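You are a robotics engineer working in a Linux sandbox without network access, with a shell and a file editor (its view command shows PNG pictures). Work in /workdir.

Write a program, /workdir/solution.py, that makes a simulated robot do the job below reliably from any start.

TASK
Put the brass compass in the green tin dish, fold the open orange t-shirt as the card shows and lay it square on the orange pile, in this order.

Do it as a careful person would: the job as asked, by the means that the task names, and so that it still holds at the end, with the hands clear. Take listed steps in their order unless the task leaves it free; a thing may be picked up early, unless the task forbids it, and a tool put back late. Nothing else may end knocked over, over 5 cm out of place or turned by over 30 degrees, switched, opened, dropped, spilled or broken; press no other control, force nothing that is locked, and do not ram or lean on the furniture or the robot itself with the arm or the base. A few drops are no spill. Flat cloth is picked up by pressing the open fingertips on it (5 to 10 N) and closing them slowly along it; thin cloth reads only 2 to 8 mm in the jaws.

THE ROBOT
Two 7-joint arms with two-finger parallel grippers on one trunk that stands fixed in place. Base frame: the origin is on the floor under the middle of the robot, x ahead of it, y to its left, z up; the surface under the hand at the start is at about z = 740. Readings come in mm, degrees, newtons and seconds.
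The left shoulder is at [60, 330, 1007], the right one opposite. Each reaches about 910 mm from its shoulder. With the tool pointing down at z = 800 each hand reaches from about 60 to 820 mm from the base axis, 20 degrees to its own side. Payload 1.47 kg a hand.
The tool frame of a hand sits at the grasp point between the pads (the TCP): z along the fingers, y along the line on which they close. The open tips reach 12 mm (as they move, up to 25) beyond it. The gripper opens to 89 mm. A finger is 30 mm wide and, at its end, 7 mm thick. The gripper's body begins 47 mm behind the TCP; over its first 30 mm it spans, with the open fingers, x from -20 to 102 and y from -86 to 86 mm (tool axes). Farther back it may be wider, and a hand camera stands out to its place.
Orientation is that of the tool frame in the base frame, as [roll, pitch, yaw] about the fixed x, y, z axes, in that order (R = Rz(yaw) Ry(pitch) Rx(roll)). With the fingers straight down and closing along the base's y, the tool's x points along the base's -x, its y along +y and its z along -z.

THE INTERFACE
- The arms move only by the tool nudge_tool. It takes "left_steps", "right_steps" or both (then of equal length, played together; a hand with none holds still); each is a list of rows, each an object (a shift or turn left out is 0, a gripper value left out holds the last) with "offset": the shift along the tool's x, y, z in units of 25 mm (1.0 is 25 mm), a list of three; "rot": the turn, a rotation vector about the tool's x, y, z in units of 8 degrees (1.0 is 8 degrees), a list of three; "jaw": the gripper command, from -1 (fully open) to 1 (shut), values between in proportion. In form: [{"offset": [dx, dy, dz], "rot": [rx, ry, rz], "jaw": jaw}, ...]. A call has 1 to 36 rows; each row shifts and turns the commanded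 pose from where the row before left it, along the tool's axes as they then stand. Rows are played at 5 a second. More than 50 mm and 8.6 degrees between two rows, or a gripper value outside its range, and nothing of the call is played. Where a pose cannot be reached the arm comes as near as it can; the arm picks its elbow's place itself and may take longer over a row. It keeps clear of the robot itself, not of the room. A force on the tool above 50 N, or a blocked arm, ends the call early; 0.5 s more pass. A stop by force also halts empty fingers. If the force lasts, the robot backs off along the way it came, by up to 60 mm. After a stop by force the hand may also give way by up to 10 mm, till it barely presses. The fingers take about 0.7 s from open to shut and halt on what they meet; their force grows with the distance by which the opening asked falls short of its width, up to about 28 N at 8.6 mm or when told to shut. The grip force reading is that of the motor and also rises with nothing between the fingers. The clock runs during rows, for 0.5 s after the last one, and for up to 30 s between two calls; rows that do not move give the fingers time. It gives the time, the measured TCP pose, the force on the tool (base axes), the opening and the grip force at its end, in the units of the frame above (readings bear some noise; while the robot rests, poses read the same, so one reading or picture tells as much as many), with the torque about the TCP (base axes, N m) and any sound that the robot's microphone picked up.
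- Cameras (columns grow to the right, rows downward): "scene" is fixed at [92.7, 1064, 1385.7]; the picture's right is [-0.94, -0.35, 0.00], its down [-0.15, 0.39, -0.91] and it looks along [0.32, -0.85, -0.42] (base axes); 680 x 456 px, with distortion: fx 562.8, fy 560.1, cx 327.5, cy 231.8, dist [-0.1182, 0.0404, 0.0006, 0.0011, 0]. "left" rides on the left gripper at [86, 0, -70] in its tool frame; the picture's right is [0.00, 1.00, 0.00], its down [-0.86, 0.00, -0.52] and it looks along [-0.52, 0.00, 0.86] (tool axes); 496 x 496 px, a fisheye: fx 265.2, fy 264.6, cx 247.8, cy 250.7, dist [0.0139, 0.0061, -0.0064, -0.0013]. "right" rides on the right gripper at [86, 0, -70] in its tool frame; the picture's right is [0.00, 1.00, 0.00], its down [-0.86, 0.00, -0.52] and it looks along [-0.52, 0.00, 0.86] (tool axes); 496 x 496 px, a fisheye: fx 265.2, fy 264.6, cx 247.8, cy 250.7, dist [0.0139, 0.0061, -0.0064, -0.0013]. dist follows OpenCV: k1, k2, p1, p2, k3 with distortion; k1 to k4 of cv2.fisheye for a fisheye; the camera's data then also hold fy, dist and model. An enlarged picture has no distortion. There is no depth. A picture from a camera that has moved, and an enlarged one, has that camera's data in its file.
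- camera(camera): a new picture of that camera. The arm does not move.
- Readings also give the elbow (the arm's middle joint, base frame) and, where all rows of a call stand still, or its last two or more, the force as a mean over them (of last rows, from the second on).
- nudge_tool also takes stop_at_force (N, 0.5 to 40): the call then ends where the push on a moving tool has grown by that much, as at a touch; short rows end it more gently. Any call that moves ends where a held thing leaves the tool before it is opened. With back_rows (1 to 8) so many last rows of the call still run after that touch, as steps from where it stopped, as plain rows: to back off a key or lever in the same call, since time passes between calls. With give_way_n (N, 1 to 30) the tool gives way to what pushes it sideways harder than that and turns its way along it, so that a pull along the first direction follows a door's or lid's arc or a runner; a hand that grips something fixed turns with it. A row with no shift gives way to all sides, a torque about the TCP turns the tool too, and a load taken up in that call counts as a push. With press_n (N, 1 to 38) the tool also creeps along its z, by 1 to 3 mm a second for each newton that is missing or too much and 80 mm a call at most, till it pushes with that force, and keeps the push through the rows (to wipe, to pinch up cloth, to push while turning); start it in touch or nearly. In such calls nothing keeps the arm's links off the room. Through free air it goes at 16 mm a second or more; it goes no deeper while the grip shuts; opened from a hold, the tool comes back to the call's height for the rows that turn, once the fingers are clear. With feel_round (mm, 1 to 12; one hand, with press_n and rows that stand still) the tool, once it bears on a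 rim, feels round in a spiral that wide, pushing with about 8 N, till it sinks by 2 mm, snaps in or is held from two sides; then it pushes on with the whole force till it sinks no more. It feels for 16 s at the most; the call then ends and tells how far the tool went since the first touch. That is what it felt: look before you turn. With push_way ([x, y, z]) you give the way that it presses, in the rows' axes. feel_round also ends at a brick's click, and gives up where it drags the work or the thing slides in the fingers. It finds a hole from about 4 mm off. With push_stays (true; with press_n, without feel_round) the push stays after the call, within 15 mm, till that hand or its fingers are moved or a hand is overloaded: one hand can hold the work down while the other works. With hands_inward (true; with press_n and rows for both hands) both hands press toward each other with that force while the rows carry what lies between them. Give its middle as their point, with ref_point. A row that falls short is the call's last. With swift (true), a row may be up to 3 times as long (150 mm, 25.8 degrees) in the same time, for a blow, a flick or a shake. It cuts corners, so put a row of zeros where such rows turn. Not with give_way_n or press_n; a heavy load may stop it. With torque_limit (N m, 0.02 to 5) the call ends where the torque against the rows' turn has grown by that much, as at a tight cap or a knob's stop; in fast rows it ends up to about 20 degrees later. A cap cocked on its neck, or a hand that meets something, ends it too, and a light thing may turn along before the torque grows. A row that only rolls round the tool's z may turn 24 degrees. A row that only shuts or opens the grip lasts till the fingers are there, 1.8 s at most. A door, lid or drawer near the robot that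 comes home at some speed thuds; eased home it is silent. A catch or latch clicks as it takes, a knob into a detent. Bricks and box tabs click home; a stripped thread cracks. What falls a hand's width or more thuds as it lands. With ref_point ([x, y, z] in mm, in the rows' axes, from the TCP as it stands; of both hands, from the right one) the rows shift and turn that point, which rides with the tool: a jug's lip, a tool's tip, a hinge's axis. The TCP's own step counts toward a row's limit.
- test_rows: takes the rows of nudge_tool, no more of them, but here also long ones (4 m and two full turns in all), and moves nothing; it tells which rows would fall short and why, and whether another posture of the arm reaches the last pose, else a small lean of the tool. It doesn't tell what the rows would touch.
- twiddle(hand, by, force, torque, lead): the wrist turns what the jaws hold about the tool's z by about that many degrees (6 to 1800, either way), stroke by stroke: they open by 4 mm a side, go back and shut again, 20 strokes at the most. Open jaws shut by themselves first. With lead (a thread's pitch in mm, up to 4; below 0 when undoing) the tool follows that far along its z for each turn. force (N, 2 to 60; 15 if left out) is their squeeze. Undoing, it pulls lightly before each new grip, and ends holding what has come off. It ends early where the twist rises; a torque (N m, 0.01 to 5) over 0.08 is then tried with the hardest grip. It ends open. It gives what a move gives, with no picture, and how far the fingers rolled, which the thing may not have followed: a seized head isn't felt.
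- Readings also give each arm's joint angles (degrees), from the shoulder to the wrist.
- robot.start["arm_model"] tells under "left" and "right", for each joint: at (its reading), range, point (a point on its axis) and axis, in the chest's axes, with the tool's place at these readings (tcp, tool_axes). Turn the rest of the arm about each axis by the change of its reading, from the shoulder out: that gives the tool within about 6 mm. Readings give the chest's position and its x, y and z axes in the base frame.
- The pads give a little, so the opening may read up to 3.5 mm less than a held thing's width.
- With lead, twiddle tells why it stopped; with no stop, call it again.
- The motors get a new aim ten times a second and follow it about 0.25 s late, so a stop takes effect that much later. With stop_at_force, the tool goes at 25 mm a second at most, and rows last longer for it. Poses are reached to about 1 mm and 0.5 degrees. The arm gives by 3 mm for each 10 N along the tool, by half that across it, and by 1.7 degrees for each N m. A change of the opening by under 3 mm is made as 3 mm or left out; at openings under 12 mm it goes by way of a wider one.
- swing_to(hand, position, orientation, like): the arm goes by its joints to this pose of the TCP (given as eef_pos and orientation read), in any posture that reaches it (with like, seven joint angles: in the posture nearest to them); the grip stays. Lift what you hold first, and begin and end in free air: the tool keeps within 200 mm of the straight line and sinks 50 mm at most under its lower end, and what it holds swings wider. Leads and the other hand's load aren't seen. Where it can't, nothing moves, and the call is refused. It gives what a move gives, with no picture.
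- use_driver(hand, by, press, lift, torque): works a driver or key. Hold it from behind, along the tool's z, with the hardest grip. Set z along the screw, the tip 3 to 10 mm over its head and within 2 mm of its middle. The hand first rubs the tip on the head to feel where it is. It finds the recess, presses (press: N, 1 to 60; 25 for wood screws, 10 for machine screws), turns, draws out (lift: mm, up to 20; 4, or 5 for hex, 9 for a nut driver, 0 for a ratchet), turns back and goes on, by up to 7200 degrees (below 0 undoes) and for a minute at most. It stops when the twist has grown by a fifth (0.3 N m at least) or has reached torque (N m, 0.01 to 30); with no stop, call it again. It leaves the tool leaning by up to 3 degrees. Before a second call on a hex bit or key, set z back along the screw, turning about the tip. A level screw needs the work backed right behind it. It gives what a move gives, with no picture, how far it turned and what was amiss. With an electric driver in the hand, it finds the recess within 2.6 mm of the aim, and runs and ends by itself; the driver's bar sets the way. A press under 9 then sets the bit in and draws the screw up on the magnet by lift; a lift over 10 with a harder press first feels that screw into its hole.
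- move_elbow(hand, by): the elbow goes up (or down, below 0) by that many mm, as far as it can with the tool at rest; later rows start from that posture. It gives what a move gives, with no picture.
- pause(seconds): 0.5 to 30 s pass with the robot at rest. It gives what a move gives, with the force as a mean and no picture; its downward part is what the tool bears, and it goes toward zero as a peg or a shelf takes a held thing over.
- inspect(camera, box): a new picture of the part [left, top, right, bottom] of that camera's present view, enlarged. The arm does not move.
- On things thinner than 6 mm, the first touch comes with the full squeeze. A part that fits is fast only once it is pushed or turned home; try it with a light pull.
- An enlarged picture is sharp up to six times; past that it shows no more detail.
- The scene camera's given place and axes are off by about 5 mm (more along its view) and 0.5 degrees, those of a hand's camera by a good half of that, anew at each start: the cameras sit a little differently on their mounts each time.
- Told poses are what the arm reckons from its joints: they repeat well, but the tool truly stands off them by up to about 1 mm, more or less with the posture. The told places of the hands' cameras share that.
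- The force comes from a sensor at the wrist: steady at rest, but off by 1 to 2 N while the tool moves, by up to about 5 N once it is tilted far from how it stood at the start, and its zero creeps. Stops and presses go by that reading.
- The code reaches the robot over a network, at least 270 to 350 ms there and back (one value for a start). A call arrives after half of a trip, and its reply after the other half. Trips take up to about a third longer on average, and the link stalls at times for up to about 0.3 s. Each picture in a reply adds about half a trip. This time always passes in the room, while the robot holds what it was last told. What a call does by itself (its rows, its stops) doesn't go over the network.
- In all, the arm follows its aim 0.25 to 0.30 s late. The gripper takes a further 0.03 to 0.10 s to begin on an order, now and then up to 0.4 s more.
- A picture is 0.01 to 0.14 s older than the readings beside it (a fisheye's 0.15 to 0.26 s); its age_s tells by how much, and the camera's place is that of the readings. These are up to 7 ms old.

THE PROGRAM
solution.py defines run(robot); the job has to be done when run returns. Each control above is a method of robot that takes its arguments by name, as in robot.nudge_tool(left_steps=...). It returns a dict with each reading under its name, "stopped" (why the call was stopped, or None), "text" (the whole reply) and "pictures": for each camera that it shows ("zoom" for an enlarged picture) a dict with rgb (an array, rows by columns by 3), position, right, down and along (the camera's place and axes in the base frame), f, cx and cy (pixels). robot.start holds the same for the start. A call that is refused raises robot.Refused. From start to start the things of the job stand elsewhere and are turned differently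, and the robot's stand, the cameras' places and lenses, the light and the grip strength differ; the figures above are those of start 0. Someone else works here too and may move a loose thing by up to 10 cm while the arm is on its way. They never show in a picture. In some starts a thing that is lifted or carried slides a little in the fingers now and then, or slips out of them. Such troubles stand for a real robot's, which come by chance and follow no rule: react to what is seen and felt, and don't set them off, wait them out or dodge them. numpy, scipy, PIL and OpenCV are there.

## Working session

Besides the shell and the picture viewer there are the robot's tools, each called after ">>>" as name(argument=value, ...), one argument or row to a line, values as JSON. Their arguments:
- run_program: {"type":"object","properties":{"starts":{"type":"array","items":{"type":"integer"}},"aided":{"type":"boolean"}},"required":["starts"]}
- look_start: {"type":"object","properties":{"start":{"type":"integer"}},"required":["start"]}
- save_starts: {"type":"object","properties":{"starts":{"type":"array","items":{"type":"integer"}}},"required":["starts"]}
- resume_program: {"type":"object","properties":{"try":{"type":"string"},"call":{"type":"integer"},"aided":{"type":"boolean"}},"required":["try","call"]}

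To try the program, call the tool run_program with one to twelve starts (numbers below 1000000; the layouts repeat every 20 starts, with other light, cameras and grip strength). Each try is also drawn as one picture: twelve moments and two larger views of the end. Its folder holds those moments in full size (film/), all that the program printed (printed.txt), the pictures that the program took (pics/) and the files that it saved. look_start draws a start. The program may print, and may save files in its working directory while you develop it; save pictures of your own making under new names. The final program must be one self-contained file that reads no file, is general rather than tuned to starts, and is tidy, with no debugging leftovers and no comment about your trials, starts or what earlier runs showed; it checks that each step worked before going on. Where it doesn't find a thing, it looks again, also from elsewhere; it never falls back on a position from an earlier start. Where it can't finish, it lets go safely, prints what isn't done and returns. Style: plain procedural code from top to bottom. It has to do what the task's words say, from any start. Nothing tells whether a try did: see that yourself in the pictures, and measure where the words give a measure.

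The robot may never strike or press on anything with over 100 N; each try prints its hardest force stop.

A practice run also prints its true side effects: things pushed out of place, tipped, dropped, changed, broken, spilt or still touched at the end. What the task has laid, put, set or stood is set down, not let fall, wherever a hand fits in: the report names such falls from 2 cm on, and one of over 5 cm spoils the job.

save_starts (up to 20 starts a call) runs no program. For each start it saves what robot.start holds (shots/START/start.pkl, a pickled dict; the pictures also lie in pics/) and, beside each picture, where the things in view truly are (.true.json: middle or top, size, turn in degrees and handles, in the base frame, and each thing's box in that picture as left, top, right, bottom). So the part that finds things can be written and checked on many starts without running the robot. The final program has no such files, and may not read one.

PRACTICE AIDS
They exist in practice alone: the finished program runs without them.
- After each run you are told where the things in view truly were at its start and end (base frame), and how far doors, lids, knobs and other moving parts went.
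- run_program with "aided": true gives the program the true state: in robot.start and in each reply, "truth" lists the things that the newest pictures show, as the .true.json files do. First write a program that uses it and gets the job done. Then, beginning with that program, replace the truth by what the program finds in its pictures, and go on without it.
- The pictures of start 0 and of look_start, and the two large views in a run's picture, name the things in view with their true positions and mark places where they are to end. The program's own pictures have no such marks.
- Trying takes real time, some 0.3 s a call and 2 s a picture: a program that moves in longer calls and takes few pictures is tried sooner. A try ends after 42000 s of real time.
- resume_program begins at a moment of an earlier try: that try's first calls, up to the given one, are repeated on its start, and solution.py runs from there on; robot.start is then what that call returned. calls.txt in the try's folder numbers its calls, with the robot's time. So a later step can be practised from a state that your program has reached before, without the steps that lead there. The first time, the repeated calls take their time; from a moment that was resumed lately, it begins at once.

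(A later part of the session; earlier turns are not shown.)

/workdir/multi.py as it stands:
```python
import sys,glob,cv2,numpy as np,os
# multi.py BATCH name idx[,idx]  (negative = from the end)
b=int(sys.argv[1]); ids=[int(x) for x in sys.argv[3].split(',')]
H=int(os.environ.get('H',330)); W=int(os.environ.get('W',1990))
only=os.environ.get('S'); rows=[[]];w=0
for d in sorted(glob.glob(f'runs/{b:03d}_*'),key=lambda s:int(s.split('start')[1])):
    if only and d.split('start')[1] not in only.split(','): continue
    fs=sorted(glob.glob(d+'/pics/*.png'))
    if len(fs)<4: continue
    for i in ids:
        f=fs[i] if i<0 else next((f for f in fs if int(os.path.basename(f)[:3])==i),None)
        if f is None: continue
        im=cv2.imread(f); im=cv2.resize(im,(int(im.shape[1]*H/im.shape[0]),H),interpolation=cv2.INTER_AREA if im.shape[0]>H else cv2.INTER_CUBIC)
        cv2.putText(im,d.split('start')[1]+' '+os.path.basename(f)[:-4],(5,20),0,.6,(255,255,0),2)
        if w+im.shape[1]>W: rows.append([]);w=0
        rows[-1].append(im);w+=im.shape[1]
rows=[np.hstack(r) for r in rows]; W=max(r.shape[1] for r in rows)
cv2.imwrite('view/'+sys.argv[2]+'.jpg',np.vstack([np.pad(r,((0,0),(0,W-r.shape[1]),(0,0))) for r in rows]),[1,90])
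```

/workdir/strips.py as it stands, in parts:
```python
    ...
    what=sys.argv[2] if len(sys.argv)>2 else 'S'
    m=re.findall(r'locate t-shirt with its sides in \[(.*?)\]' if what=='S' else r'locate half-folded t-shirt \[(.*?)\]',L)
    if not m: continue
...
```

>>> run_program(
  starts=[52,53,54,55,56,57,58,59,60,61,62,63],
  aided=true,
)

```text
start 52: the program ran to its end; ended at 160 s after 71 calls; force stops 0; side effects: none; picture: runs/014_start52/film.png
truly, at the start (base frame, mm): brass compass middle [363.0, -168.0, 791.0], turned -82.0 degrees; compass dish top [604.0, -73.0, 744.0], turned -71.0 degrees; orange t-shirt middle [471.0, 266.0, 742.0], its own corners (two of the hem, then the upper outer ends) [[221.0, 403.0, 742.0], [261.0, 72.0, 742.0], [616.0, 29.0, 743.0], [554.0, 530.0, 743.0]], the middle of its top edge [672.0, 291.0, 742.0], 100% lying open; folded orange t-shirt middle [366.0, -174.0, 771.0], turned -106.0 degrees; folded orange t-shirt middle [376.0, -173.0, 750.0], turned -108.0 degrees; green tin dish middle [604.0, -73.0, 750.0], turned -71.0 degrees; folding card middle [794.0, -1.0, 873.0], turned -87.0 degrees
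truly, at the end (base frame, mm): brass compass middle [607.0, -73.0, 753.0], turned -63.0 degrees; compass dish top [604.0, -73.0, 744.0], turned -71.0 degrees; orange t-shirt middle [353.0, -157.0, 797.0], its own corners (two of the hem, then the upper outer ends) [[448.0, -87.0, 752.0], [445.0, -178.0, 792.0], [399.0, -142.0, 801.0], [377.0, -216.0, 807.0]], the middle of its top edge [452.0, -182.0, 791.0], 26% lying open; folded orange t-shirt middle [366.0, -172.0, 771.0], turned -106.0 degrees; folded orange t-shirt middle [376.0, -171.0, 750.0], turned -108.0 degrees; green tin dish middle [604.0, -73.0, 750.0], turned -71.0 degrees
Done: the compass is in the dish and the folded t-shirt lies on the pile.

start 53: the program ran to its end; ended at 169 s after 71 calls; force stops 0; side effects: none; picture: runs/014_start53/film.png
truly, at the start (base frame, mm): brass compass middle [422.0, -116.0, 791.0], turned -86.0 degrees; compass dish top [644.0, -216.0, 744.0], turned -84.0 degrees; orange t-shirt middle [521.0, 266.0, 742.0], its own corners (two of the hem, then the upper outer ends) [[271.0, 403.0, 742.0], [311.0, 72.0, 742.0], [666.0, 29.0, 743.0], [604.0, 531.0, 743.0]], the middle of its top edge [722.0, 291.0, 742.0], 100% lying open; folded orange t-shirt middle [425.0, -122.0, 771.0], turned -110.0 degrees; folded orange t-shirt middle [434.0, -119.0, 750.0], turned -113.0 degrees; green tin dish middle [644.0, -216.0, 750.0], turned -84.0 degrees; folding card middle [826.0, -103.0, 873.0], turned -89.0 degrees
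truly, at the end (base frame, mm): brass compass middle [644.0, -218.0, 753.0], turned -80.0 degrees; compass dish top [644.0, -216.0, 744.0], turned -84.0 degrees; orange t-shirt middle [422.0, -124.0, 793.0], its own corners (two of the hem, then the upper outer ends) [[544.0, -132.0, 796.0], [528.0, -185.0, 792.0], [470.0, -107.0, 794.0], [427.0, -181.0, 796.0]], the middle of its top edge [517.0, -153.0, 793.0], 29% lying open; folded orange t-shirt middle [424.0, -122.0, 771.0], turned -110.0 degrees; folded orange t-shirt middle [434.0, -119.0, 750.0], turned -113.0 degrees; green tin dish middle [644.0, -216.0, 750.0], turned -84.0 degrees
Done: the compass is in the dish and the folded t-shirt lies on the pile.

start 54: the program ran to its end; ended at 159 s after 71 calls; force stops 0; side effects: none; picture: runs/014_start54/film.png
truly, at the start (base frame, mm): brass compass middle [344.0, -270.0, 791.0], turned -66.0 degrees; compass dish top [600.0, -254.0, 744.0], turned -98.0 degrees; orange t-shirt middle [471.0, 166.0, 742.0], its own corners (two of the hem, then the upper outer ends) [[221.0, 303.0, 742.0], [262.0, -28.0, 742.0], [616.0, -71.0, 743.0], [554.0, 430.0, 743.0]], the middle of its top edge [672.0, 191.0, 742.0], 100% lying open; folded orange t-shirt middle [349.0, -275.0, 771.0], turned -89.0 degrees; folded orange t-shirt middle [359.0, -272.0, 750.0], turned -92.0 degrees; green tin dish middle [600.0, -254.0, 750.0], turned -98.0 degrees; folding card middle [793.0, -130.0, 873.0], turned -91.0 degrees
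truly, at the end (base frame, mm): brass compass middle [600.0, -261.0, 753.0], turned -71.0 degrees; compass dish top [600.0, -254.0, 744.0], turned -98.0 degrees; orange t-shirt middle [351.0, -273.0, 794.0], its own corners (two of the hem, then the upper outer ends) [[467.0, -249.0, 796.0], [456.0, -310.0, 792.0], [400.0, -272.0, 792.0], [379.0, -310.0, 794.0]], the middle of its top edge [458.0, -247.0, 798.0], 27% lying open; folded orange t-shirt middle [349.0, -275.0, 771.0], turned -89.0 degrees; folded orange t-shirt middle [359.0, -272.0, 750.0], turned -92.0 degrees; green tin dish middle [600.0, -254.0, 750.0], turned -98.0 degrees
Done: the compass is in the dish and the folded t-shirt lies on the pile.

start 55: the program ran to its end; ended at 178 s after 80 calls; force stops 0; side effects: none; picture: runs/014_start55/film.png
truly, at the start (base frame, mm): brass compass middle [350.0, -144.0, 791.0], turned -60.0 degrees; compass dish top [571.0, -125.0, 744.0], turned -91.0 degrees; orange t-shirt middle [471.0, 266.0, 742.0], its own corners (two of the hem, then the upper outer ends) [[221.0, 403.0, 742.0], [261.0, 72.0, 742.0], [616.0, 29.0, 743.0], [554.0, 530.0, 743.0]], the middle of its top edge [672.0, 291.0, 742.0], 100% lying open; folded orange t-shirt middle [356.0, -148.0, 771.0], turned -84.0 degrees; folded orange t-shirt middle [368.0, -140.0, 750.0], turned -86.0 degrees; green tin dish middle [571.0, -125.0, 750.0], turned -91.0 degrees; folding card middle [785.0, -31.0, 873.0], turned -87.0 degrees
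truly, at the end (base frame, mm): brass compass middle [570.0, -129.0, 753.0], turned -62.0 degrees; compass dish top [571.0, -125.0, 744.0], turned -91.0 degrees; orange t-shirt middle [354.0, -143.0, 794.0], its own corners (two of the hem, then the upper outer ends) [[454.0, -82.0, 789.0], [465.0, -167.0, 790.0], [404.0, -133.0, 787.0], [385.0, -178.0, 794.0]], the middle of its top edge [462.0, -122.0, 788.0], 28% lying open; folded orange t-shirt middle [356.0, -148.0, 771.0], turned -84.0 degrees; folded orange t-shirt middle [368.0, -140.0, 750.0], turned -86.0 degrees; green tin dish middle [571.0, -125.0, 750.0], turned -91.0 degrees
Done: the compass is in the dish and the folded t-shirt lies on the pile.

start 56: the program ran to its end; ended at 170 s after 73 calls; force stops 0; side effects: none; picture: runs/014_start56/film.png
truly, at the start (base frame, mm): brass compass middle [388.0, -222.0, 791.0], turned -63.0 degrees; compass dish top [609.0, -144.0, 744.0], turned -98.0 degrees; orange t-shirt middle [471.0, 216.0, 742.0], its own corners (two of the hem, then the upper outer ends) [[221.0, 353.0, 742.0], [262.0, 22.0, 742.0], [616.0, -21.0, 743.0], [554.0, 480.0, 743.0]], the middle of its top edge [672.0, 240.0, 742.0], 100% lying open; folded orange t-shirt middle [393.0, -226.0, 771.0], turned -87.0 degrees; folded orange t-shirt middle [404.0, -221.0, 750.0], turned -90.0 degrees; green tin dish middle [609.0, -144.0, 750.0], turned -98.0 degrees; folding card middle [788.0, -77.0, 873.0], turned -87.0 degrees
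truly, at the end (base frame, mm): brass compass middle [609.0, -141.0, 753.0], turned -72.0 degrees; compass dish top [609.0, -144.0, 744.0], turned -98.0 degrees; orange t-shirt middle [386.0, -216.0, 794.0], its own corners (two of the hem, then the upper outer ends) [[496.0, -154.0, 788.0], [493.0, -248.0, 793.0], [431.0, -188.0, 792.0], [432.0, -250.0, 800.0]], the middle of its top edge [491.0, -198.0, 787.0], 27% lying open; folded orange t-shirt middle [393.0, -226.0, 771.0], turned -87.0 degrees; folded orange t-shirt middle [404.0, -221.0, 750.0], turned -90.0 degrees; green tin dish middle [609.0, -144.0, 750.0], turned -98.0 degrees
Not done: fold the t-shirt and lay it square on the pile (an edge of the folded t-shirt is 18 mm off the pile's).

start 57: the program ran to its end; ended at 156 s after 71 calls; force stops 0; side effects: none; picture: runs/014_start57/film.png
truly, at the start (base frame, mm): brass compass middle [338.0, -149.0, 791.0], turned -63.0 degrees; compass dish top [570.0, -192.0, 744.0], turned -78.0 degrees; orange t-shirt middle [471.0, 266.0, 742.0], its own corners (two of the hem, then the upper outer ends) [[221.0, 403.0, 742.0], [261.0, 72.0, 742.0], [616.0, 29.0, 743.0], [554.0, 530.0, 743.0]], the middle of its top edge [672.0, 291.0, 742.0], 100% lying open; folded orange t-shirt middle [343.0, -154.0, 771.0], turned -87.0 degrees; folded orange t-shirt middle [354.0, -148.0, 750.0], turned -89.0 degrees; green tin dish middle [570.0, -192.0, 750.0], turned -78.0 degrees; folding card middle [784.0, -101.0, 873.0], turned -92.0 degrees
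truly, at the end (base frame, mm): brass compass middle [568.0, -191.0, 753.0], turned -51.0 degrees; compass dish top [570.0, -192.0, 744.0], turned -78.0 degrees; orange t-shirt middle [338.0, -152.0, 793.0], its own corners (two of the hem, then the upper outer ends) [[449.0, -89.0, 789.0], [450.0, -167.0, 794.0], [385.0, -109.0, 790.0], [365.0, -185.0, 794.0]], the middle of its top edge [444.0, -144.0, 789.0], 28% lying open; folded orange t-shirt middle [343.0, -154.0, 771.0], turned -87.0 degrees; folded orange t-shirt middle [354.0, -148.0, 750.0], turned -89.0 degrees; green tin dish middle [570.0, -192.0, 750.0], turned -78.0 degrees
Done: the compass is in the dish and the folded t-shirt lies on the pile.

start 58: the program ran to its end; ended at 171 s after 71 calls; force stops 0; side effects: none; picture: runs/014_start58/film.png
truly, at the start (base frame, mm): brass compass middle [426.0, -194.0, 791.0], turned -72.0 degrees; compass dish top [647.0, -200.0, 744.0], turned -102.0 degrees; orange t-shirt middle [521.0, 166.0, 742.0], its own corners (two of the hem, then the upper outer ends) [[271.0, 303.0, 742.0], [312.0, -28.0, 742.0], [666.0, -71.0, 743.0], [604.0, 431.0, 743.0]], the middle of its top edge [722.0, 191.0, 742.0], 100% lying open; folded orange t-shirt middle [431.0, -200.0, 771.0], turned -96.0 degrees; folded orange t-shirt middle [441.0, -202.0, 750.0], turned -99.0 degrees; green tin dish middle [647.0, -200.0, 750.0], turned -102.0 degrees
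truly, at the end (base frame, mm): brass compass middle [646.0, -202.0, 753.0], turned -83.0 degrees; compass dish top [647.0, -200.0, 744.0], turned -102.0 degrees; orange t-shirt middle [432.0, -195.0, 794.0], its own corners (two of the hem, then the upper outer ends) [[549.0, -144.0, 787.0], [540.0, -241.0, 790.0], [481.0, -190.0, 786.0], [459.0, -237.0, 794.0]], the middle of its top edge [536.0, -188.0, 789.0], 27% lying open; folded orange t-shirt middle [431.0, -200.0, 771.0], turned -96.0 degrees; folded orange t-shirt middle [441.0, -203.0, 750.0], turned -99.0 degrees; green tin dish middle [647.0, -200.0, 750.0], turned -102.0 degrees
Done: the compass is in the dish and the folded t-shirt lies on the pile.

start 59: the program ran to its end; ended at 187 s after 82 calls; force stops 0; side effects: none; picture: runs/014_start59/film.png
truly, at the start (base frame, mm): brass compass middle [377.0, -155.0, 791.0], turned -56.0 degrees; compass dish top [594.0, -265.0, 744.0], turned -96.0 degrees; orange t-shirt middle [471.0, 216.0, 742.0], its own corners (two of the hem, then the upper outer ends) [[221.0, 353.0, 742.0], [262.0, 22.0, 742.0], [616.0, -21.0, 743.0], [554.0, 480.0, 743.0]], the middle of its top edge [672.0, 240.0, 742.0], 100% lying open; folded orange t-shirt middle [383.0, -159.0, 771.0], turned -80.0 degrees; folded orange t-shirt middle [394.0, -147.0, 750.0], turned -82.0 degrees; green tin dish middle [594.0, -265.0, 750.0], turned -96.0 degrees; folding card middle [787.0, -142.0, 873.0], turned -88.0 degrees
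truly, at the end (base frame, mm): brass compass middle [593.0, -269.0, 753.0], turned -63.0 degrees; compass dish top [594.0, -265.0, 744.0], turned -96.0 degrees; orange t-shirt middle [389.0, -154.0, 793.0], its own corners (two of the hem, then the upper outer ends) [[491.0, -92.0, 793.0], [499.0, -181.0, 790.0], [432.0, -126.0, 786.0], [440.0, -190.0, 798.0]], the middle of its top edge [493.0, -127.0, 791.0], 28% lying open; folded orange t-shirt middle [383.0, -159.0, 771.0], turned -80.0 degrees; folded orange t-shirt middle [394.0, -147.0, 750.0], turned -82.0 degrees; green tin dish middle [594.0, -265.0, 750.0], turned -96.0 degrees
Not done: fold the t-shirt and lay it square on the pile (an edge of the folded t-shirt is 16 mm off the pile's).

start 60: the program ran to its end; ended at 182 s after 84 calls; force stops 0; side effects: none; picture: runs/014_start60/film.png
truly, at the start (base frame, mm): brass compass middle [410.0, -119.0, 791.0], turned -60.0 degrees; compass dish top [671.0, -208.0, 744.0], turned -109.0 degrees; orange t-shirt middle [503.0, 269.0, 742.0], its own corners (two of the hem, then the upper outer ends) [[253.0, 406.0, 742.0], [293.0, 76.0, 742.0], [647.0, 32.0, 743.0], [587.0, 533.0, 743.0]], the middle of its top edge [704.0, 293.0, 742.0], 100% lying open; folded orange t-shirt middle [415.0, -124.0, 771.0], turned -84.0 degrees; folded orange t-shirt middle [427.0, -115.0, 750.0], turned -86.0 degrees
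truly, at the end (base frame, mm): brass compass middle [671.0, -209.0, 753.0], turned -79.0 degrees; compass dish top [671.0, -208.0, 744.0], turned -109.0 degrees; orange t-shirt middle [416.0, -123.0, 793.0], its own corners (two of the hem, then the upper outer ends) [[524.0, -54.0, 788.0], [525.0, -145.0, 789.0], [461.0, -98.0, 792.0], [459.0, -177.0, 798.0]], the middle of its top edge [522.0, -98.0, 788.0], 28% lying open; folded orange t-shirt middle [415.0, -124.0, 771.0], turned -84.0 degrees; folded orange t-shirt middle [427.0, -115.0, 750.0], turned -86.0 degrees; green tin dish middle [671.0, -208.0, 750.0], turned -109.0 degrees; folding card middle [853.0, 77.0, 873.0], turned -90.0 degrees
Done: the compass is in the dish and the folded t-shirt lies on the pile.

start 61: the program ran to its end; ended at 180 s after 87 calls; force stops 0; side effects: none; picture: runs/014_start61/film.png
truly, at the start (base frame, mm): brass compass middle [354.0, -209.0, 791.0], turned -58.0 degrees; compass dish top [596.0, -239.0, 744.0], turned -113.0 degrees; orange t-shirt middle [471.0, 166.0, 742.0], its own corners (two of the hem, then the upper outer ends) [[221.0, 303.0, 742.0], [262.0, -28.0, 742.0], [616.0, -71.0, 743.0], [554.0, 430.0, 743.0]], the middle of its top edge [672.0, 191.0, 742.0], 100% lying open; green tin dish middle [596.0, -239.0, 750.0], turned -113.0 degrees; folded orange t-shirt middle [359.0, -213.0, 771.0], turned -82.0 degrees; folded orange t-shirt middle [371.0, -202.0, 750.0], turned -84.0 degrees; folding card middle [785.0, -140.0, 873.0], turned -92.0 degrees
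truly, at the end (base frame, mm): brass compass middle [592.0, -240.0, 753.0], turned -89.0 degrees; compass dish top [596.0, -239.0, 744.0], turned -113.0 degrees; orange t-shirt middle [364.0, -210.0, 793.0], its own corners (two of the hem, then the upper outer ends) [[467.0, -146.0, 790.0], [473.0, -225.0, 791.0], [408.0, -168.0, 798.0], [434.0, -224.0, 792.0]], the middle of its top edge [466.0, -202.0, 790.0], 28% lying open; folded orange t-shirt middle [359.0, -213.0, 771.0], turned -82.0 degrees; folded orange t-shirt middle [371.0, -203.0, 750.0], turned -84.0 degrees; green tin dish middle [596.0, -239.0, 750.0], turned -113.0 degrees; folding card middle [785.0, -140.0, 873.0], turned -92.0 degrees
Done: the compass is in the dish and the folded t-shirt lies on the pile.

start 62: the program ran to its end; ended at 176 s after 77 calls; force stops 0; side effects: none; picture: runs/014_start62/film.png
truly, at the start (base frame, mm): brass compass middle [425.0, -266.0, 791.0], turned -44.0 degrees; compass dish top [649.0, -274.0, 744.0], turned -80.0 degrees; orange t-shirt middle [512.0, 180.0, 742.0], its own corners (two of the hem, then the upper outer ends) [[262.0, 317.0, 742.0], [303.0, -14.0, 742.0], [657.0, -56.0, 743.0], [595.0, 444.0, 743.0]], the middle of its top edge [713.0, 205.0, 742.0], 100% lying open; folded orange t-shirt middle [431.0, -269.0, 771.0], turned -68.0 degrees; folded orange t-shirt middle [439.0, -261.0, 750.0], turned -70.0 degrees; green tin dish middle [649.0, -274.0, 750.0], turned -80.0 degrees
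truly, at the end (base frame, mm): brass compass middle [648.0, -280.0, 753.0], turned -34.0 degrees; compass dish top [649.0, -274.0, 744.0], turned -80.0 degrees; orange t-shirt middle [434.0, -269.0, 793.0], its own corners (two of the hem, then the upper outer ends) [[522.0, -176.0, 791.0], [555.0, -264.0, 791.0], [481.0, -254.0, 786.0], [462.0, -284.0, 796.0]], the middle of its top edge [522.0, -215.0, 792.0], 28% lying open; folded orange t-shirt middle [431.0, -269.0, 771.0], turned -68.0 degrees; folded orange t-shirt middle [439.0, -261.0, 750.0], turned -70.0 degrees; green tin dish middle [649.0, -274.0, 750.0], turned -80.0 degrees; folding card middle [823.0, -177.0, 873.0], turned -90.0 degrees
Done: the compass is in the dish and the folded t-shirt lies on the pile.

start 63: the program ran to its end; ended at 187 s after 84 calls; force stops 0; side effects: none; picture: runs/014_start63/film.png
truly, at the start (base frame, mm): brass compass middle [445.0, -240.0, 791.0], turned -65.0 degrees; compass dish top [684.0, -304.0, 744.0], turned -92.0 degrees; orange t-shirt middle [553.0, 149.0, 742.0], its own corners (two of the hem, then the upper outer ends) [[304.0, 287.0, 742.0], [343.0, -43.0, 742.0], [696.0, -88.0, 743.0], [637.0, 413.0, 743.0]], the middle of its top edge [754.0, 173.0, 742.0], 100% lying open; folded orange t-shirt middle [450.0, -244.0, 771.0], turned -88.0 degrees; folded orange t-shirt middle [460.0, -240.0, 750.0], turned -91.0 degrees; green tin dish middle [684.0, -304.0, 750.0], turned -92.0 degrees
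truly, at the end (base frame, mm): brass compass middle [685.0, -308.0, 753.0], turned -67.0 degrees; compass dish top [684.0, -304.0, 744.0], turned -92.0 degrees; orange t-shirt middle [457.0, -244.0, 793.0], its own corners (two of the hem, then the upper outer ends) [[563.0, -183.0, 787.0], [565.0, -289.0, 788.0], [498.0, -241.0, 787.0], [493.0, -275.0, 794.0]], the middle of its top edge [563.0, -234.0, 785.0], 29% lying open; folded orange t-shirt middle [450.0, -244.0, 771.0], turned -88.0 degrees; folded orange t-shirt middle [460.0, -240.0, 750.0], turned -91.0 degrees; green tin dish middle [684.0, -304.0, 750.0], turned -92.0 degrees; folding card middle [889.0, -173.0, 873.0], turned -87.0 degrees
Done: the compass is in the dish and the folded t-shirt lies on the pile.
```

```bash
cd /workdir; python3 meas.py 14; sed -i 's/fs=sorted(glob.glob(d+.\/pics\/\*.png.))$/fs=sorted(glob.glob(d+"\/pics\/*_right.png"))/' rect.py; grep -n "fs=" rect.py; python3 rect.py 14 -1; grep -h "PATTED" runs/014*/log.txt; for d in runs/014_*; do echo $d $(grep "shirt half\|shirt t-shirt" $d/log.txt | cut -d' ' -f6-| sed 's/\.0//g;s/t-shirt//;s/with its sides in//'); done; for s in 56 60 61; do echo $s; grep -v "^[0-9]* \(fold_side\|pinch\)" runs/014_start$s/log.txt | cut -c1-70 | head -60 | grep "locate\|photo"; done
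```

```text
start  L80  R80   L0   R0 L-80 R-80 Wcol Wfol farL farR farM nrL  nrR  pr_u pr_v  ang  top
  52   94  -76  106  -82   93  -81  170  174   89   84   85 -114 -114  -61   10  2.5  820 vh 52 roll 0 
  53   88 -104   82 -100   80  -96  193  176  104  111  106 -110 -112  -61   -3  1.0  814 vh 60 roll 4 
  54   92  -97   84  -91   80  -90  190  170  114  112  108 -106 -108  -42    7  5.0  815 vh 68 roll 5 
  55  100  -85   94  -85   88  -86  185  174  110  104   98 -109 -111  -48    6  3.2  813 vh 68 roll 0 iron
  56  120  -80  110  -80   96  -77  200  172  102  100   94 -115 -112  -51   14  3.2  815 vh 52 roll 0 
  57  102  -90   97  -88   86  -81  191  168  102   98   97 -109 -112  -53    3  0.8  812 vh 60 roll 4 
  58  102  -90   93  -90   84  -89  192  173  111  106  102 -108 -111  -46    3  5.5  814 vh 68 roll 5 
  59   98  -94   89  -92   89  -86  192  175  123  114  112 -106 -108  -36    5  0.2  812 vh 68 roll 0 iron
  60  102  -94   90  -92   88  -90  195  178  114  108  104 -108 -112  -44    5  1.2  813 vh 68 roll 0 iron
  61  108  -99   90  -96   82  -86  208  169  106  110  102 -108 -109  -45   -1 -2.5  817 vh 60 roll 4 
  62  100  -96   92  -90   87  -86  197  174  110  110  106 -114 -112  -50    0  5.2  815 vh 68 roll 5 
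  63   94 -101   86  -98   82  -93  196  174  114  114  106 -106 -108  -34   -5  1.0  814 vh 68 roll 0 iron
mean  100  -92   93  -90   86  -87  192  173  108  106  102 -110 -111  -48    4  2.2  814
sd    7.9  8.1  7.9  5.7  4.7  5.0  8.8  2.9  8.3  8.3  6.8  3.0  1.7  8.1  5.2  2.3  2.1
20:        k=int(d.split('start')[1]); t=pile_of(k); fs=sorted(glob.glob(d+"/pics/*_right.png"))
PATTED 813.0
PATTED 817.0
PATTED 813.0
PATTED 814.0
runs/014_start52 top 760 corners [[-1, 162], [-0, -16], [342, 74], [346, 250]] neck [432. -3.] top 765 corners [[-1, 13], [0, -24], [340, 67], [345, -35]] neck [428. 1.]
runs/014_start53 top 760 corners [[-4, 166], [-2, -16], [338, 58], [344, 251]] neck [428. -2.] top 766 corners [[-5, 16], [-2, -18], [335, 61], [338, -34]] neck [424. 2.]
runs/014_start54 top 758 corners [[1, 171], [4, -7], [349, 75], [348, 258]] neck [434. 6.] top 765 corners [[-3, 21], [3, -19], [342, 68], [341, -39]] neck [429. 17.]
runs/014_start55 top 759 corners [[1, 163], [6, -8], [343, 60], [348, 251]] neck [431. 3.] top 763 corners [[2, 32], [4, -17], [349, 61], [338, -38]] neck [430. 3.]
runs/014_start56 top 758 corners [[4, 167], [7, -12], [349, 69], [349, 254]] neck [435. 5.] top 764 corners [[2, 15], [5, -17], [348, 68], [335, -27]] neck [430. 7.]
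runs/014_start57 top 758 corners [[-2, 168], [2, -9], [343, 71], [345, 256]] neck [432. 5.] top 765 corners [[-3, 20], [3, -3], [344, 72], [335, -21]] neck [427. 10.]
runs/014_start58 top 758 corners [[3, 165], [7, -7], [352, 73], [350, 253]] neck [436. 2.] top 764 corners [[0, 20], [6, -17], [348, 67], [341, -28]] neck [431. 7.]
runs/014_start59 top 759 corners [[2, 169], [6, -11], [354, 73], [349, 258]] neck [437. 6.] top 764 corners [[3, 19], [6, -17], [349, 66], [343, -35]] neck [431. 11.]
runs/014_start60 top 759 corners [[-4, 168], [0, -13], [341, 73], [341, 258]] neck [430. 6.] top 763 corners [[-6, 25], [-1, -18], [339, 67], [338, -44]] neck [426. 16.]
runs/014_start61 top 761 corners [[1, 166], [6, -10], [354, 73], [347, 257]] neck [436. 4.] top 763 corners [[5, 18], [8, -17], [353, 71], [346, -42]] neck [434. 6.]
runs/014_start62 top 758 corners [[-3, 166], [2, -12], [347, 73], [341, 257]] neck [431. 7.] top 764 corners [[-2, 23], [1, -18], [345, 70], [333, -22]] neck [426. 9.]
runs/014_start63 top 757 corners [[1, 162], [6, -9], [354, 72], [349, 252]] neck [433. -0.] top 765 corners [[1, 20], [4, -20], [351, 69], [336, -27]] neck [430. 5.]
56
4 look_at_right_side/views/photo camera {'camera': 'right'}
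   locate pile [ 392.1 -221.2    2.7]
   locate dish [ 607.1 -140.7   -9.1]
   locate compass [ 387.1 -218.2    0.8]
6 put_compass_in_dish/pick_compass/photo camera {'camera': 'right'}
   locate compass [ 3.865e+02 -2.187e+02  2.000e-01]
12 put_compass_in_dish/place_compass/photo camera {'camera': 'left'}
   locate dish [ 604.5 -145.3   -7.9]
18 look_at_right_side/views/photo camera {'camera': 'right'}
   locate pile [ 392.5 -221.3    2.7]
   locate dish [ 606.9 -141.1   -8.2]
   locate compass [ 5.738e+02 -1.406e+02  1.000e-01]
   locate compass [ 607.7 -138.     0.9]
24 look_at_shirt/views/photo camera {'camera': 'left'}
   locate open t-shirt [238.1 187.4   7. ]
36 look_at_shirt/views/photo camera {'camera': 'left'}
   locate open t-shirt None
   locate half-folded t-shirt [235.2 120.9   6.8]
48 look_at_shirt/views/photo camera {'camera': 'left'}
   locate open t-shirt None
   locate half-folded t-shirt None
   locate t-shirt with its sides in [236.6 138.    6.3]
51 find/views/photo camera {'camera': 'right'}
   locate pile [ 390.6 -226.8    3.1]
54 fold_onto_pile/pinch_line/photo camera {'camera': 'left'}
55 fold_onto_pile/pinch_line/photo camera {'camera': 'right'}
60
4 look_at_right_side/views/photo camera {'camera': 'right'}
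   locate pile [ 415.6 -123.9    6.6]
   locate dish [ 671.3 -209.5  -18.6]
   locate compass [ 4.103e+02 -1.203e+02  1.000e-01]
6 put_compass_in_dish/pick_compass/photo camera {'camera': 'right'}
   locate compass [ 4.108e+02 -1.195e+02 -3.000e-01]
12 put_compass_in_dish/place_compass/photo camera {'camera': 'left'}
   locate dish [ 668.9 -210.6  -20.1]
18 look_at_right_side/views/photo camera {'camera': 'right'}
   locate pile [ 415.2 -123.6    6.7]
   locate dish [ 670.  -208.5  -18.5]
   locate compass [ 631.4 -204.7    2. ]
   locate compass [ 671.7 -210.7    2. ]
24 look_at_shirt/views/photo camera {'camera': 'left'}
   locate open t-shirt [276.8 241.1   6.5]
36 look_at_shirt/views/photo camera {'camera': 'left'}
   locate open t-shirt None
   locate half-folded t-shirt [273.7 121.3   5.5]
48 look_at_shirt/views/photo camera {'camera': 'left'}
   locate open t-shirt None
   locate half-folded t-shirt None
   locate t-shirt with its sides in [274.1 129.9   6.3]
51 find/views/photo camera {'camera': 'right'}
   locate pile [ 416.6 -124.6    6.5]
61
4 look_at_right_side/views/photo camera {'camera': 'right'}
   locate pile [ 360.7 -213.     8.2]
   locate dish [ 593.4 -241.   -22.9]
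   locate compass [ 355.6 -210.1   -0.4]
6 put_compass_in_dish/pick_compass/photo camera {'camera': 'right'}
   locate compass [ 355.3 -210.1   -1.3]
12 put_compass_in_dish/place_compass/photo camera {'camera': 'left'}
   locate dish [ 599.7 -246.7  -24.8]
16 look_at_right_side/views/photo camera {'camera': 'right'}
   locate pile [ 360.4 -212.5    8.3]
   locate dish [ 592.8 -240.5  -22.7]
   locate compass [ 404.1 -217.8    0.7]
18 put_compass_in_dish/pick_compass/photo camera {'camera': 'right'}
   locate compass [ 405.7 -218.5   -0.7]
24 put_compass_in_dish/place_compass/photo camera {'camera': 'left'}
   locate dish None
30 look_at_right_side/views/photo camera {'camera': 'right'}
   locate pile [ 360.5 -212.8    8.2]
   locate dish [ 592.7 -241.   -22.9]
   locate compass None
   locate compass [ 589.5 -242.5   -1.2]
36 look_at_shirt/views/photo camera {'camera': 'left'}
   locate open t-shirt [240.8 139.2   6.5]
48 look_at_shirt/views/photo camera {'camera': 'left'}
   locate open t-shirt None
   locate half-folded t-shirt [234.7  88.4   6.8]
```

View /workdir/view/a.jpg

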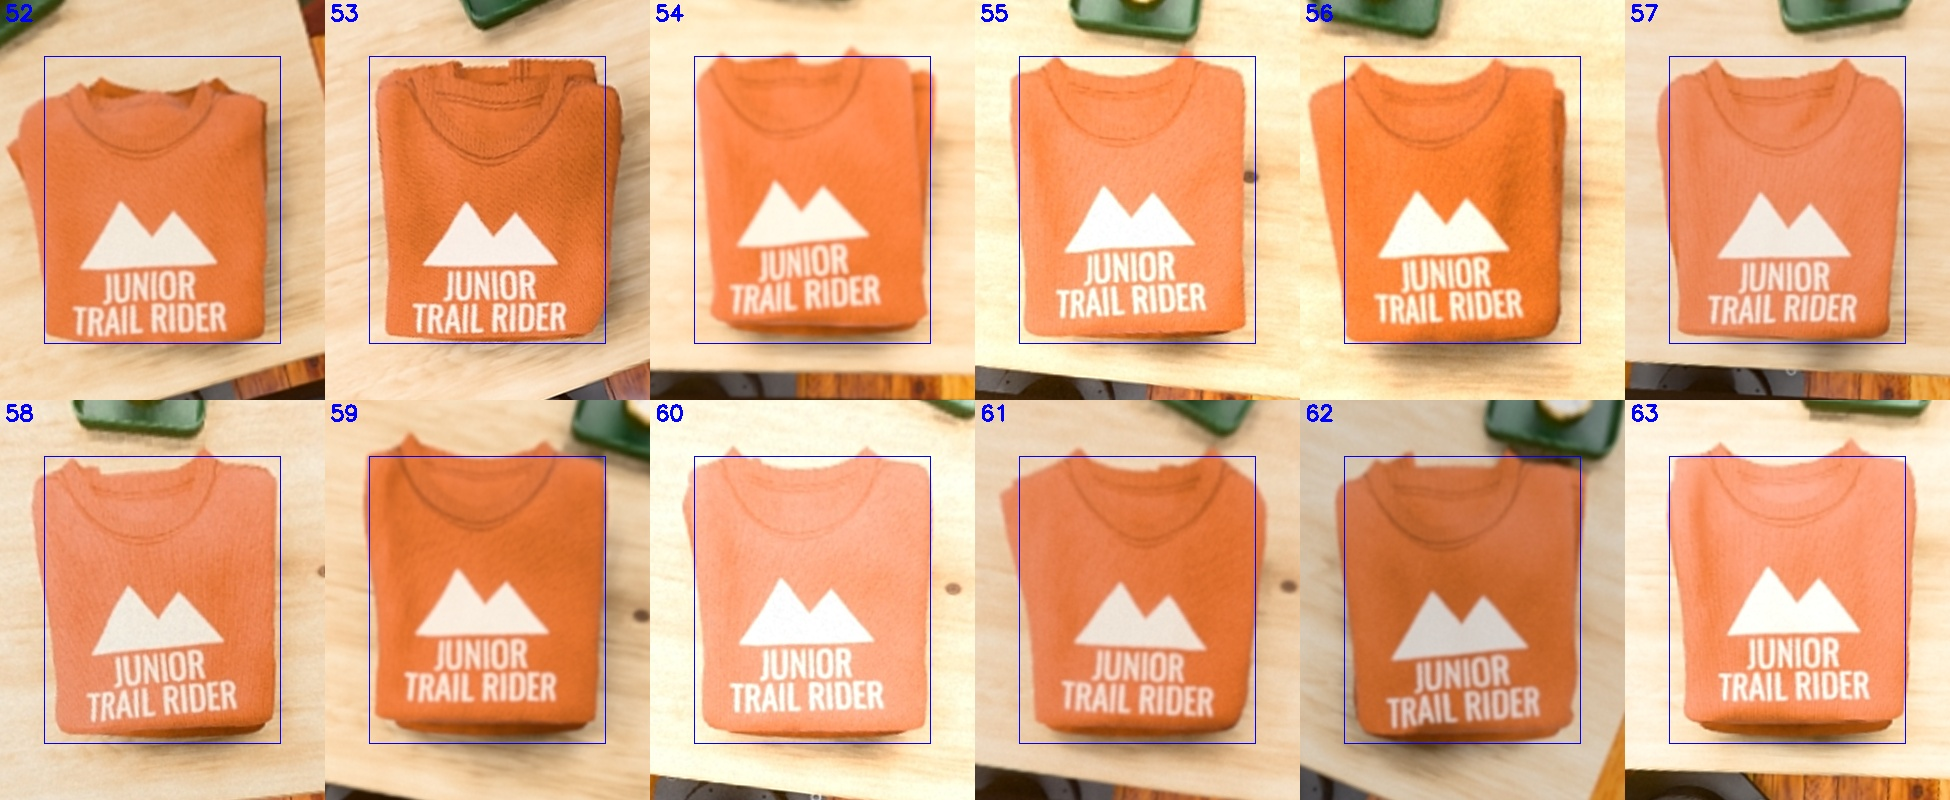

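```bash
cd /workdir; ls runs/014_start55/pics | tail -12; cat runs/014_start55/pics/*zoom.json | head -c 600; echo; for s in 52 54 55 58 59 61; do echo $s; grep "fold_onto_pile/\(pinch_line/grip\|move/move\)" runs/014_start$s/log.txt | head -4 | cut -d'|' -f2,3 | cut -c1-130; done; H=420 S=52,54,55,59 python3 multi.py 14 b -4,-3,-2
```

```text
084_left.json
084_left.png
085_right.json
085_right.png
092_zoom.json
092_zoom.png
095_zoom.json
095_zoom.png
102_zoom.json
102_zoom.png
104_right.json
104_right.png
{"position": [187.0, 860.5, 1162.4], "right": [-0.9704, -0.2416, 0.0], "down": [-0.0825, 0.3315, -0.9398], "along": [0.2271, -0.912, -0.3416], "f": 1681.2, "cx": 241.6, "cy": 231.6, "age_s": 0.031}{"position": [187.0, 860.5, 1162.4], "right": [-0.9704, -0.2416, 0.0], "down": [-0.0825, 0.3315, -0.9398], "along": [0.2271, -0.912, -0.3416], "f": 1681.2, "cx": 241.6, "cy": 231.6, "age_s": 0.026}{"position": [187.0, 860.5, 1162.4], "right": [-0.9704, -0.2416, 0.0], "down": [-0.0825, 0.3315, -0.9398], "along": [0.2271, -0.912, -0.3416], "f": 1854.6, "cx": 230.0, "cy": 233.8, "age_s": 0.048}
52
 l [452 216 769] [180   1  99] F[ 1 11  8] gap 6.8 g 24 | r [469 109 770] [-179    1  -82] F[ -1 -10   8] gap 7.6 g 21 left joints
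 l [ 451  217 1020] [-180    1   99] F[ 4 18 -1] gap 6.5 g 21 | r [ 470  111 1021] [-179    1  -81] F[ -4 -18   1] gap 7.3 g 20 le
 l [ 472  118 1020] [178   1  92] F[4 9 1] gap 6.5 g 22 | r [ 477    8 1023] [-177    0  -88] F[-3 -9 -2] gap 7.3 g 20 left hand o
 l [305 -92 816] [179  -1  73] F[ 3 -2  8] gap 6.8 g 22 | r [ 272 -201  833] [ 180   -1 -106] F[2 1 1] gap 6.8 g 19 left joints al
54
 l [454 199 770] [180   0  96] F[ 1 -1  6] gap 7.4 g 15 | r [468  66 769] [-179    1  -84] F[0 1 7] gap 7.0 g 16 left joints allow
 l [ 454  203 1023] [-180    5   96] F[ 0 -1 -1] gap 7.4 g 15 | r [ 467   63 1023] [180   5 -85] F[0 1 0] gap 7.0 g 16 left joints
 l [ 516 -203 1007] [165   5  90] F[ 0 -1  0] gap 7.4 g 15 | r [ 520 -344 1005] [-165    5  -88] F[1 1 0] gap 6.6 g 15 left joints
 l [ 274 -205  824] [180   5  91] F[ 1 -1  0] gap 7.4 g 15 | r [ 276 -347  825] [180   5 -89] F[1 1 0] gap 6.6 g 15 left joints al
55
 l [450 224 770] [180   0  98] F[0 0 6] gap 7.0 g 19 | r [469  92 770] [-180    0  -82] F[0 0 6] gap 7.0 g 17 left joints allow a 
 l [ 448  225 1024] [180   0  97] F[ 0 -1  0] gap 7.0 g 19 | r [ 467   86 1024] [180   0 -82] F[0 1 0] gap 7.0 g 17 left joints al
 l [ 520  -60 1007] [-180    0   96] F[ 0 -1  0] gap 7.0 g 18 | r [ 535 -198 1008] [-180    0  -84] F[0 1 0] gap 7.0 g 16 left joi
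 l [272 -86 825] [-180    0   96] F[ 1 -1  0] gap 7.0 g 18 | r [ 286 -225  824] [-180    0  -84] F[0 0 0] gap 7.0 g 17 left joints
58
 l [498 200 770] [180   0  98] F[1 0 6] gap 7.1 g 17 | r [515  68 768] [-180    0  -82] F[-1  0  7] gap 7.1 g 10 left joints allow
 l [ 495  204 1022] [-180    5   98] F[ 0 -1 -1] gap 6.8 g 18 | r [ 513   63 1022] [-180    5  -83] F[-1  1 -1] gap 6.8 g 8 left j
 l [ 600 -144 1008] [164   5  83] F[ 0 -1 -1] gap 6.8 g 16 | r [ 587 -285 1005] [-164    5  -95] F[0 0 0] gap 6.5 g 8 left joints 
 l [ 361 -119  823] [-180    5   84] F[ 1 -1  1] gap 6.8 g 16 | r [ 345 -262  825] [-180    5  -96] F[0 1 0] gap 6.5 g 8 left join
59
 l [450 234 769] [180   0  95] F[-1  0  7] gap 6.8 g 12 | r [462 101 769] [-179    0  -85] F[0 0 7] gap 7.2 g 10 left joints allow
 l [ 448  236 1023] [180   0  95] F[ 0 -1 -1] gap 6.8 g 10 | r [ 462   98 1021] [-180    0  -85] F[ 0  1 -1] gap 7.2 g 10 left joi
 l [ 540  -59 1005] [-180    0  100] F[ 0 -1 -1] gap 6.8 g 11 | r [ 564 -197 1007] [180   0 -80] F[ 0  1 -1] gap 7.2 g 10 left joi
 l [ 295 -103  822] [180   0 100] F[0 0 0] gap 6.8 g 11 | r [ 318 -239  822] [180   0 -80] F[1 1 0] gap 7.2 g 10 left joints allow
61
 l [452 193 770] [180   0  99] F[ 0 -2  6] gap 7.2 g 14 | r [470  78 769] [-180    0  -81] F[0 0 7] gap 7.2 g 14 left joints allow
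 l [ 450  197 1021] [-180    4   99] F[ 0 -1  0] gap 7.2 g 14 | r [ 468   75 1022] [180   4 -81] F[0 1 0] gap 6.4 g 11 left joints
 l [ 520 -126 1008] [180   4  98] F[ 0 -1  0] gap 7.2 g 13 | r [ 538 -248 1007] [-180    4  -82] F[0 1 0] gap 6.4 g 12 left joints
 l [ 274 -161  822] [180   4  98] F[ 1 -1  1] gap 7.2 g 14 | r [ 291 -284  822] [-180    4  -82] F[1 1 1] gap 6.4 g 12 left joints
```

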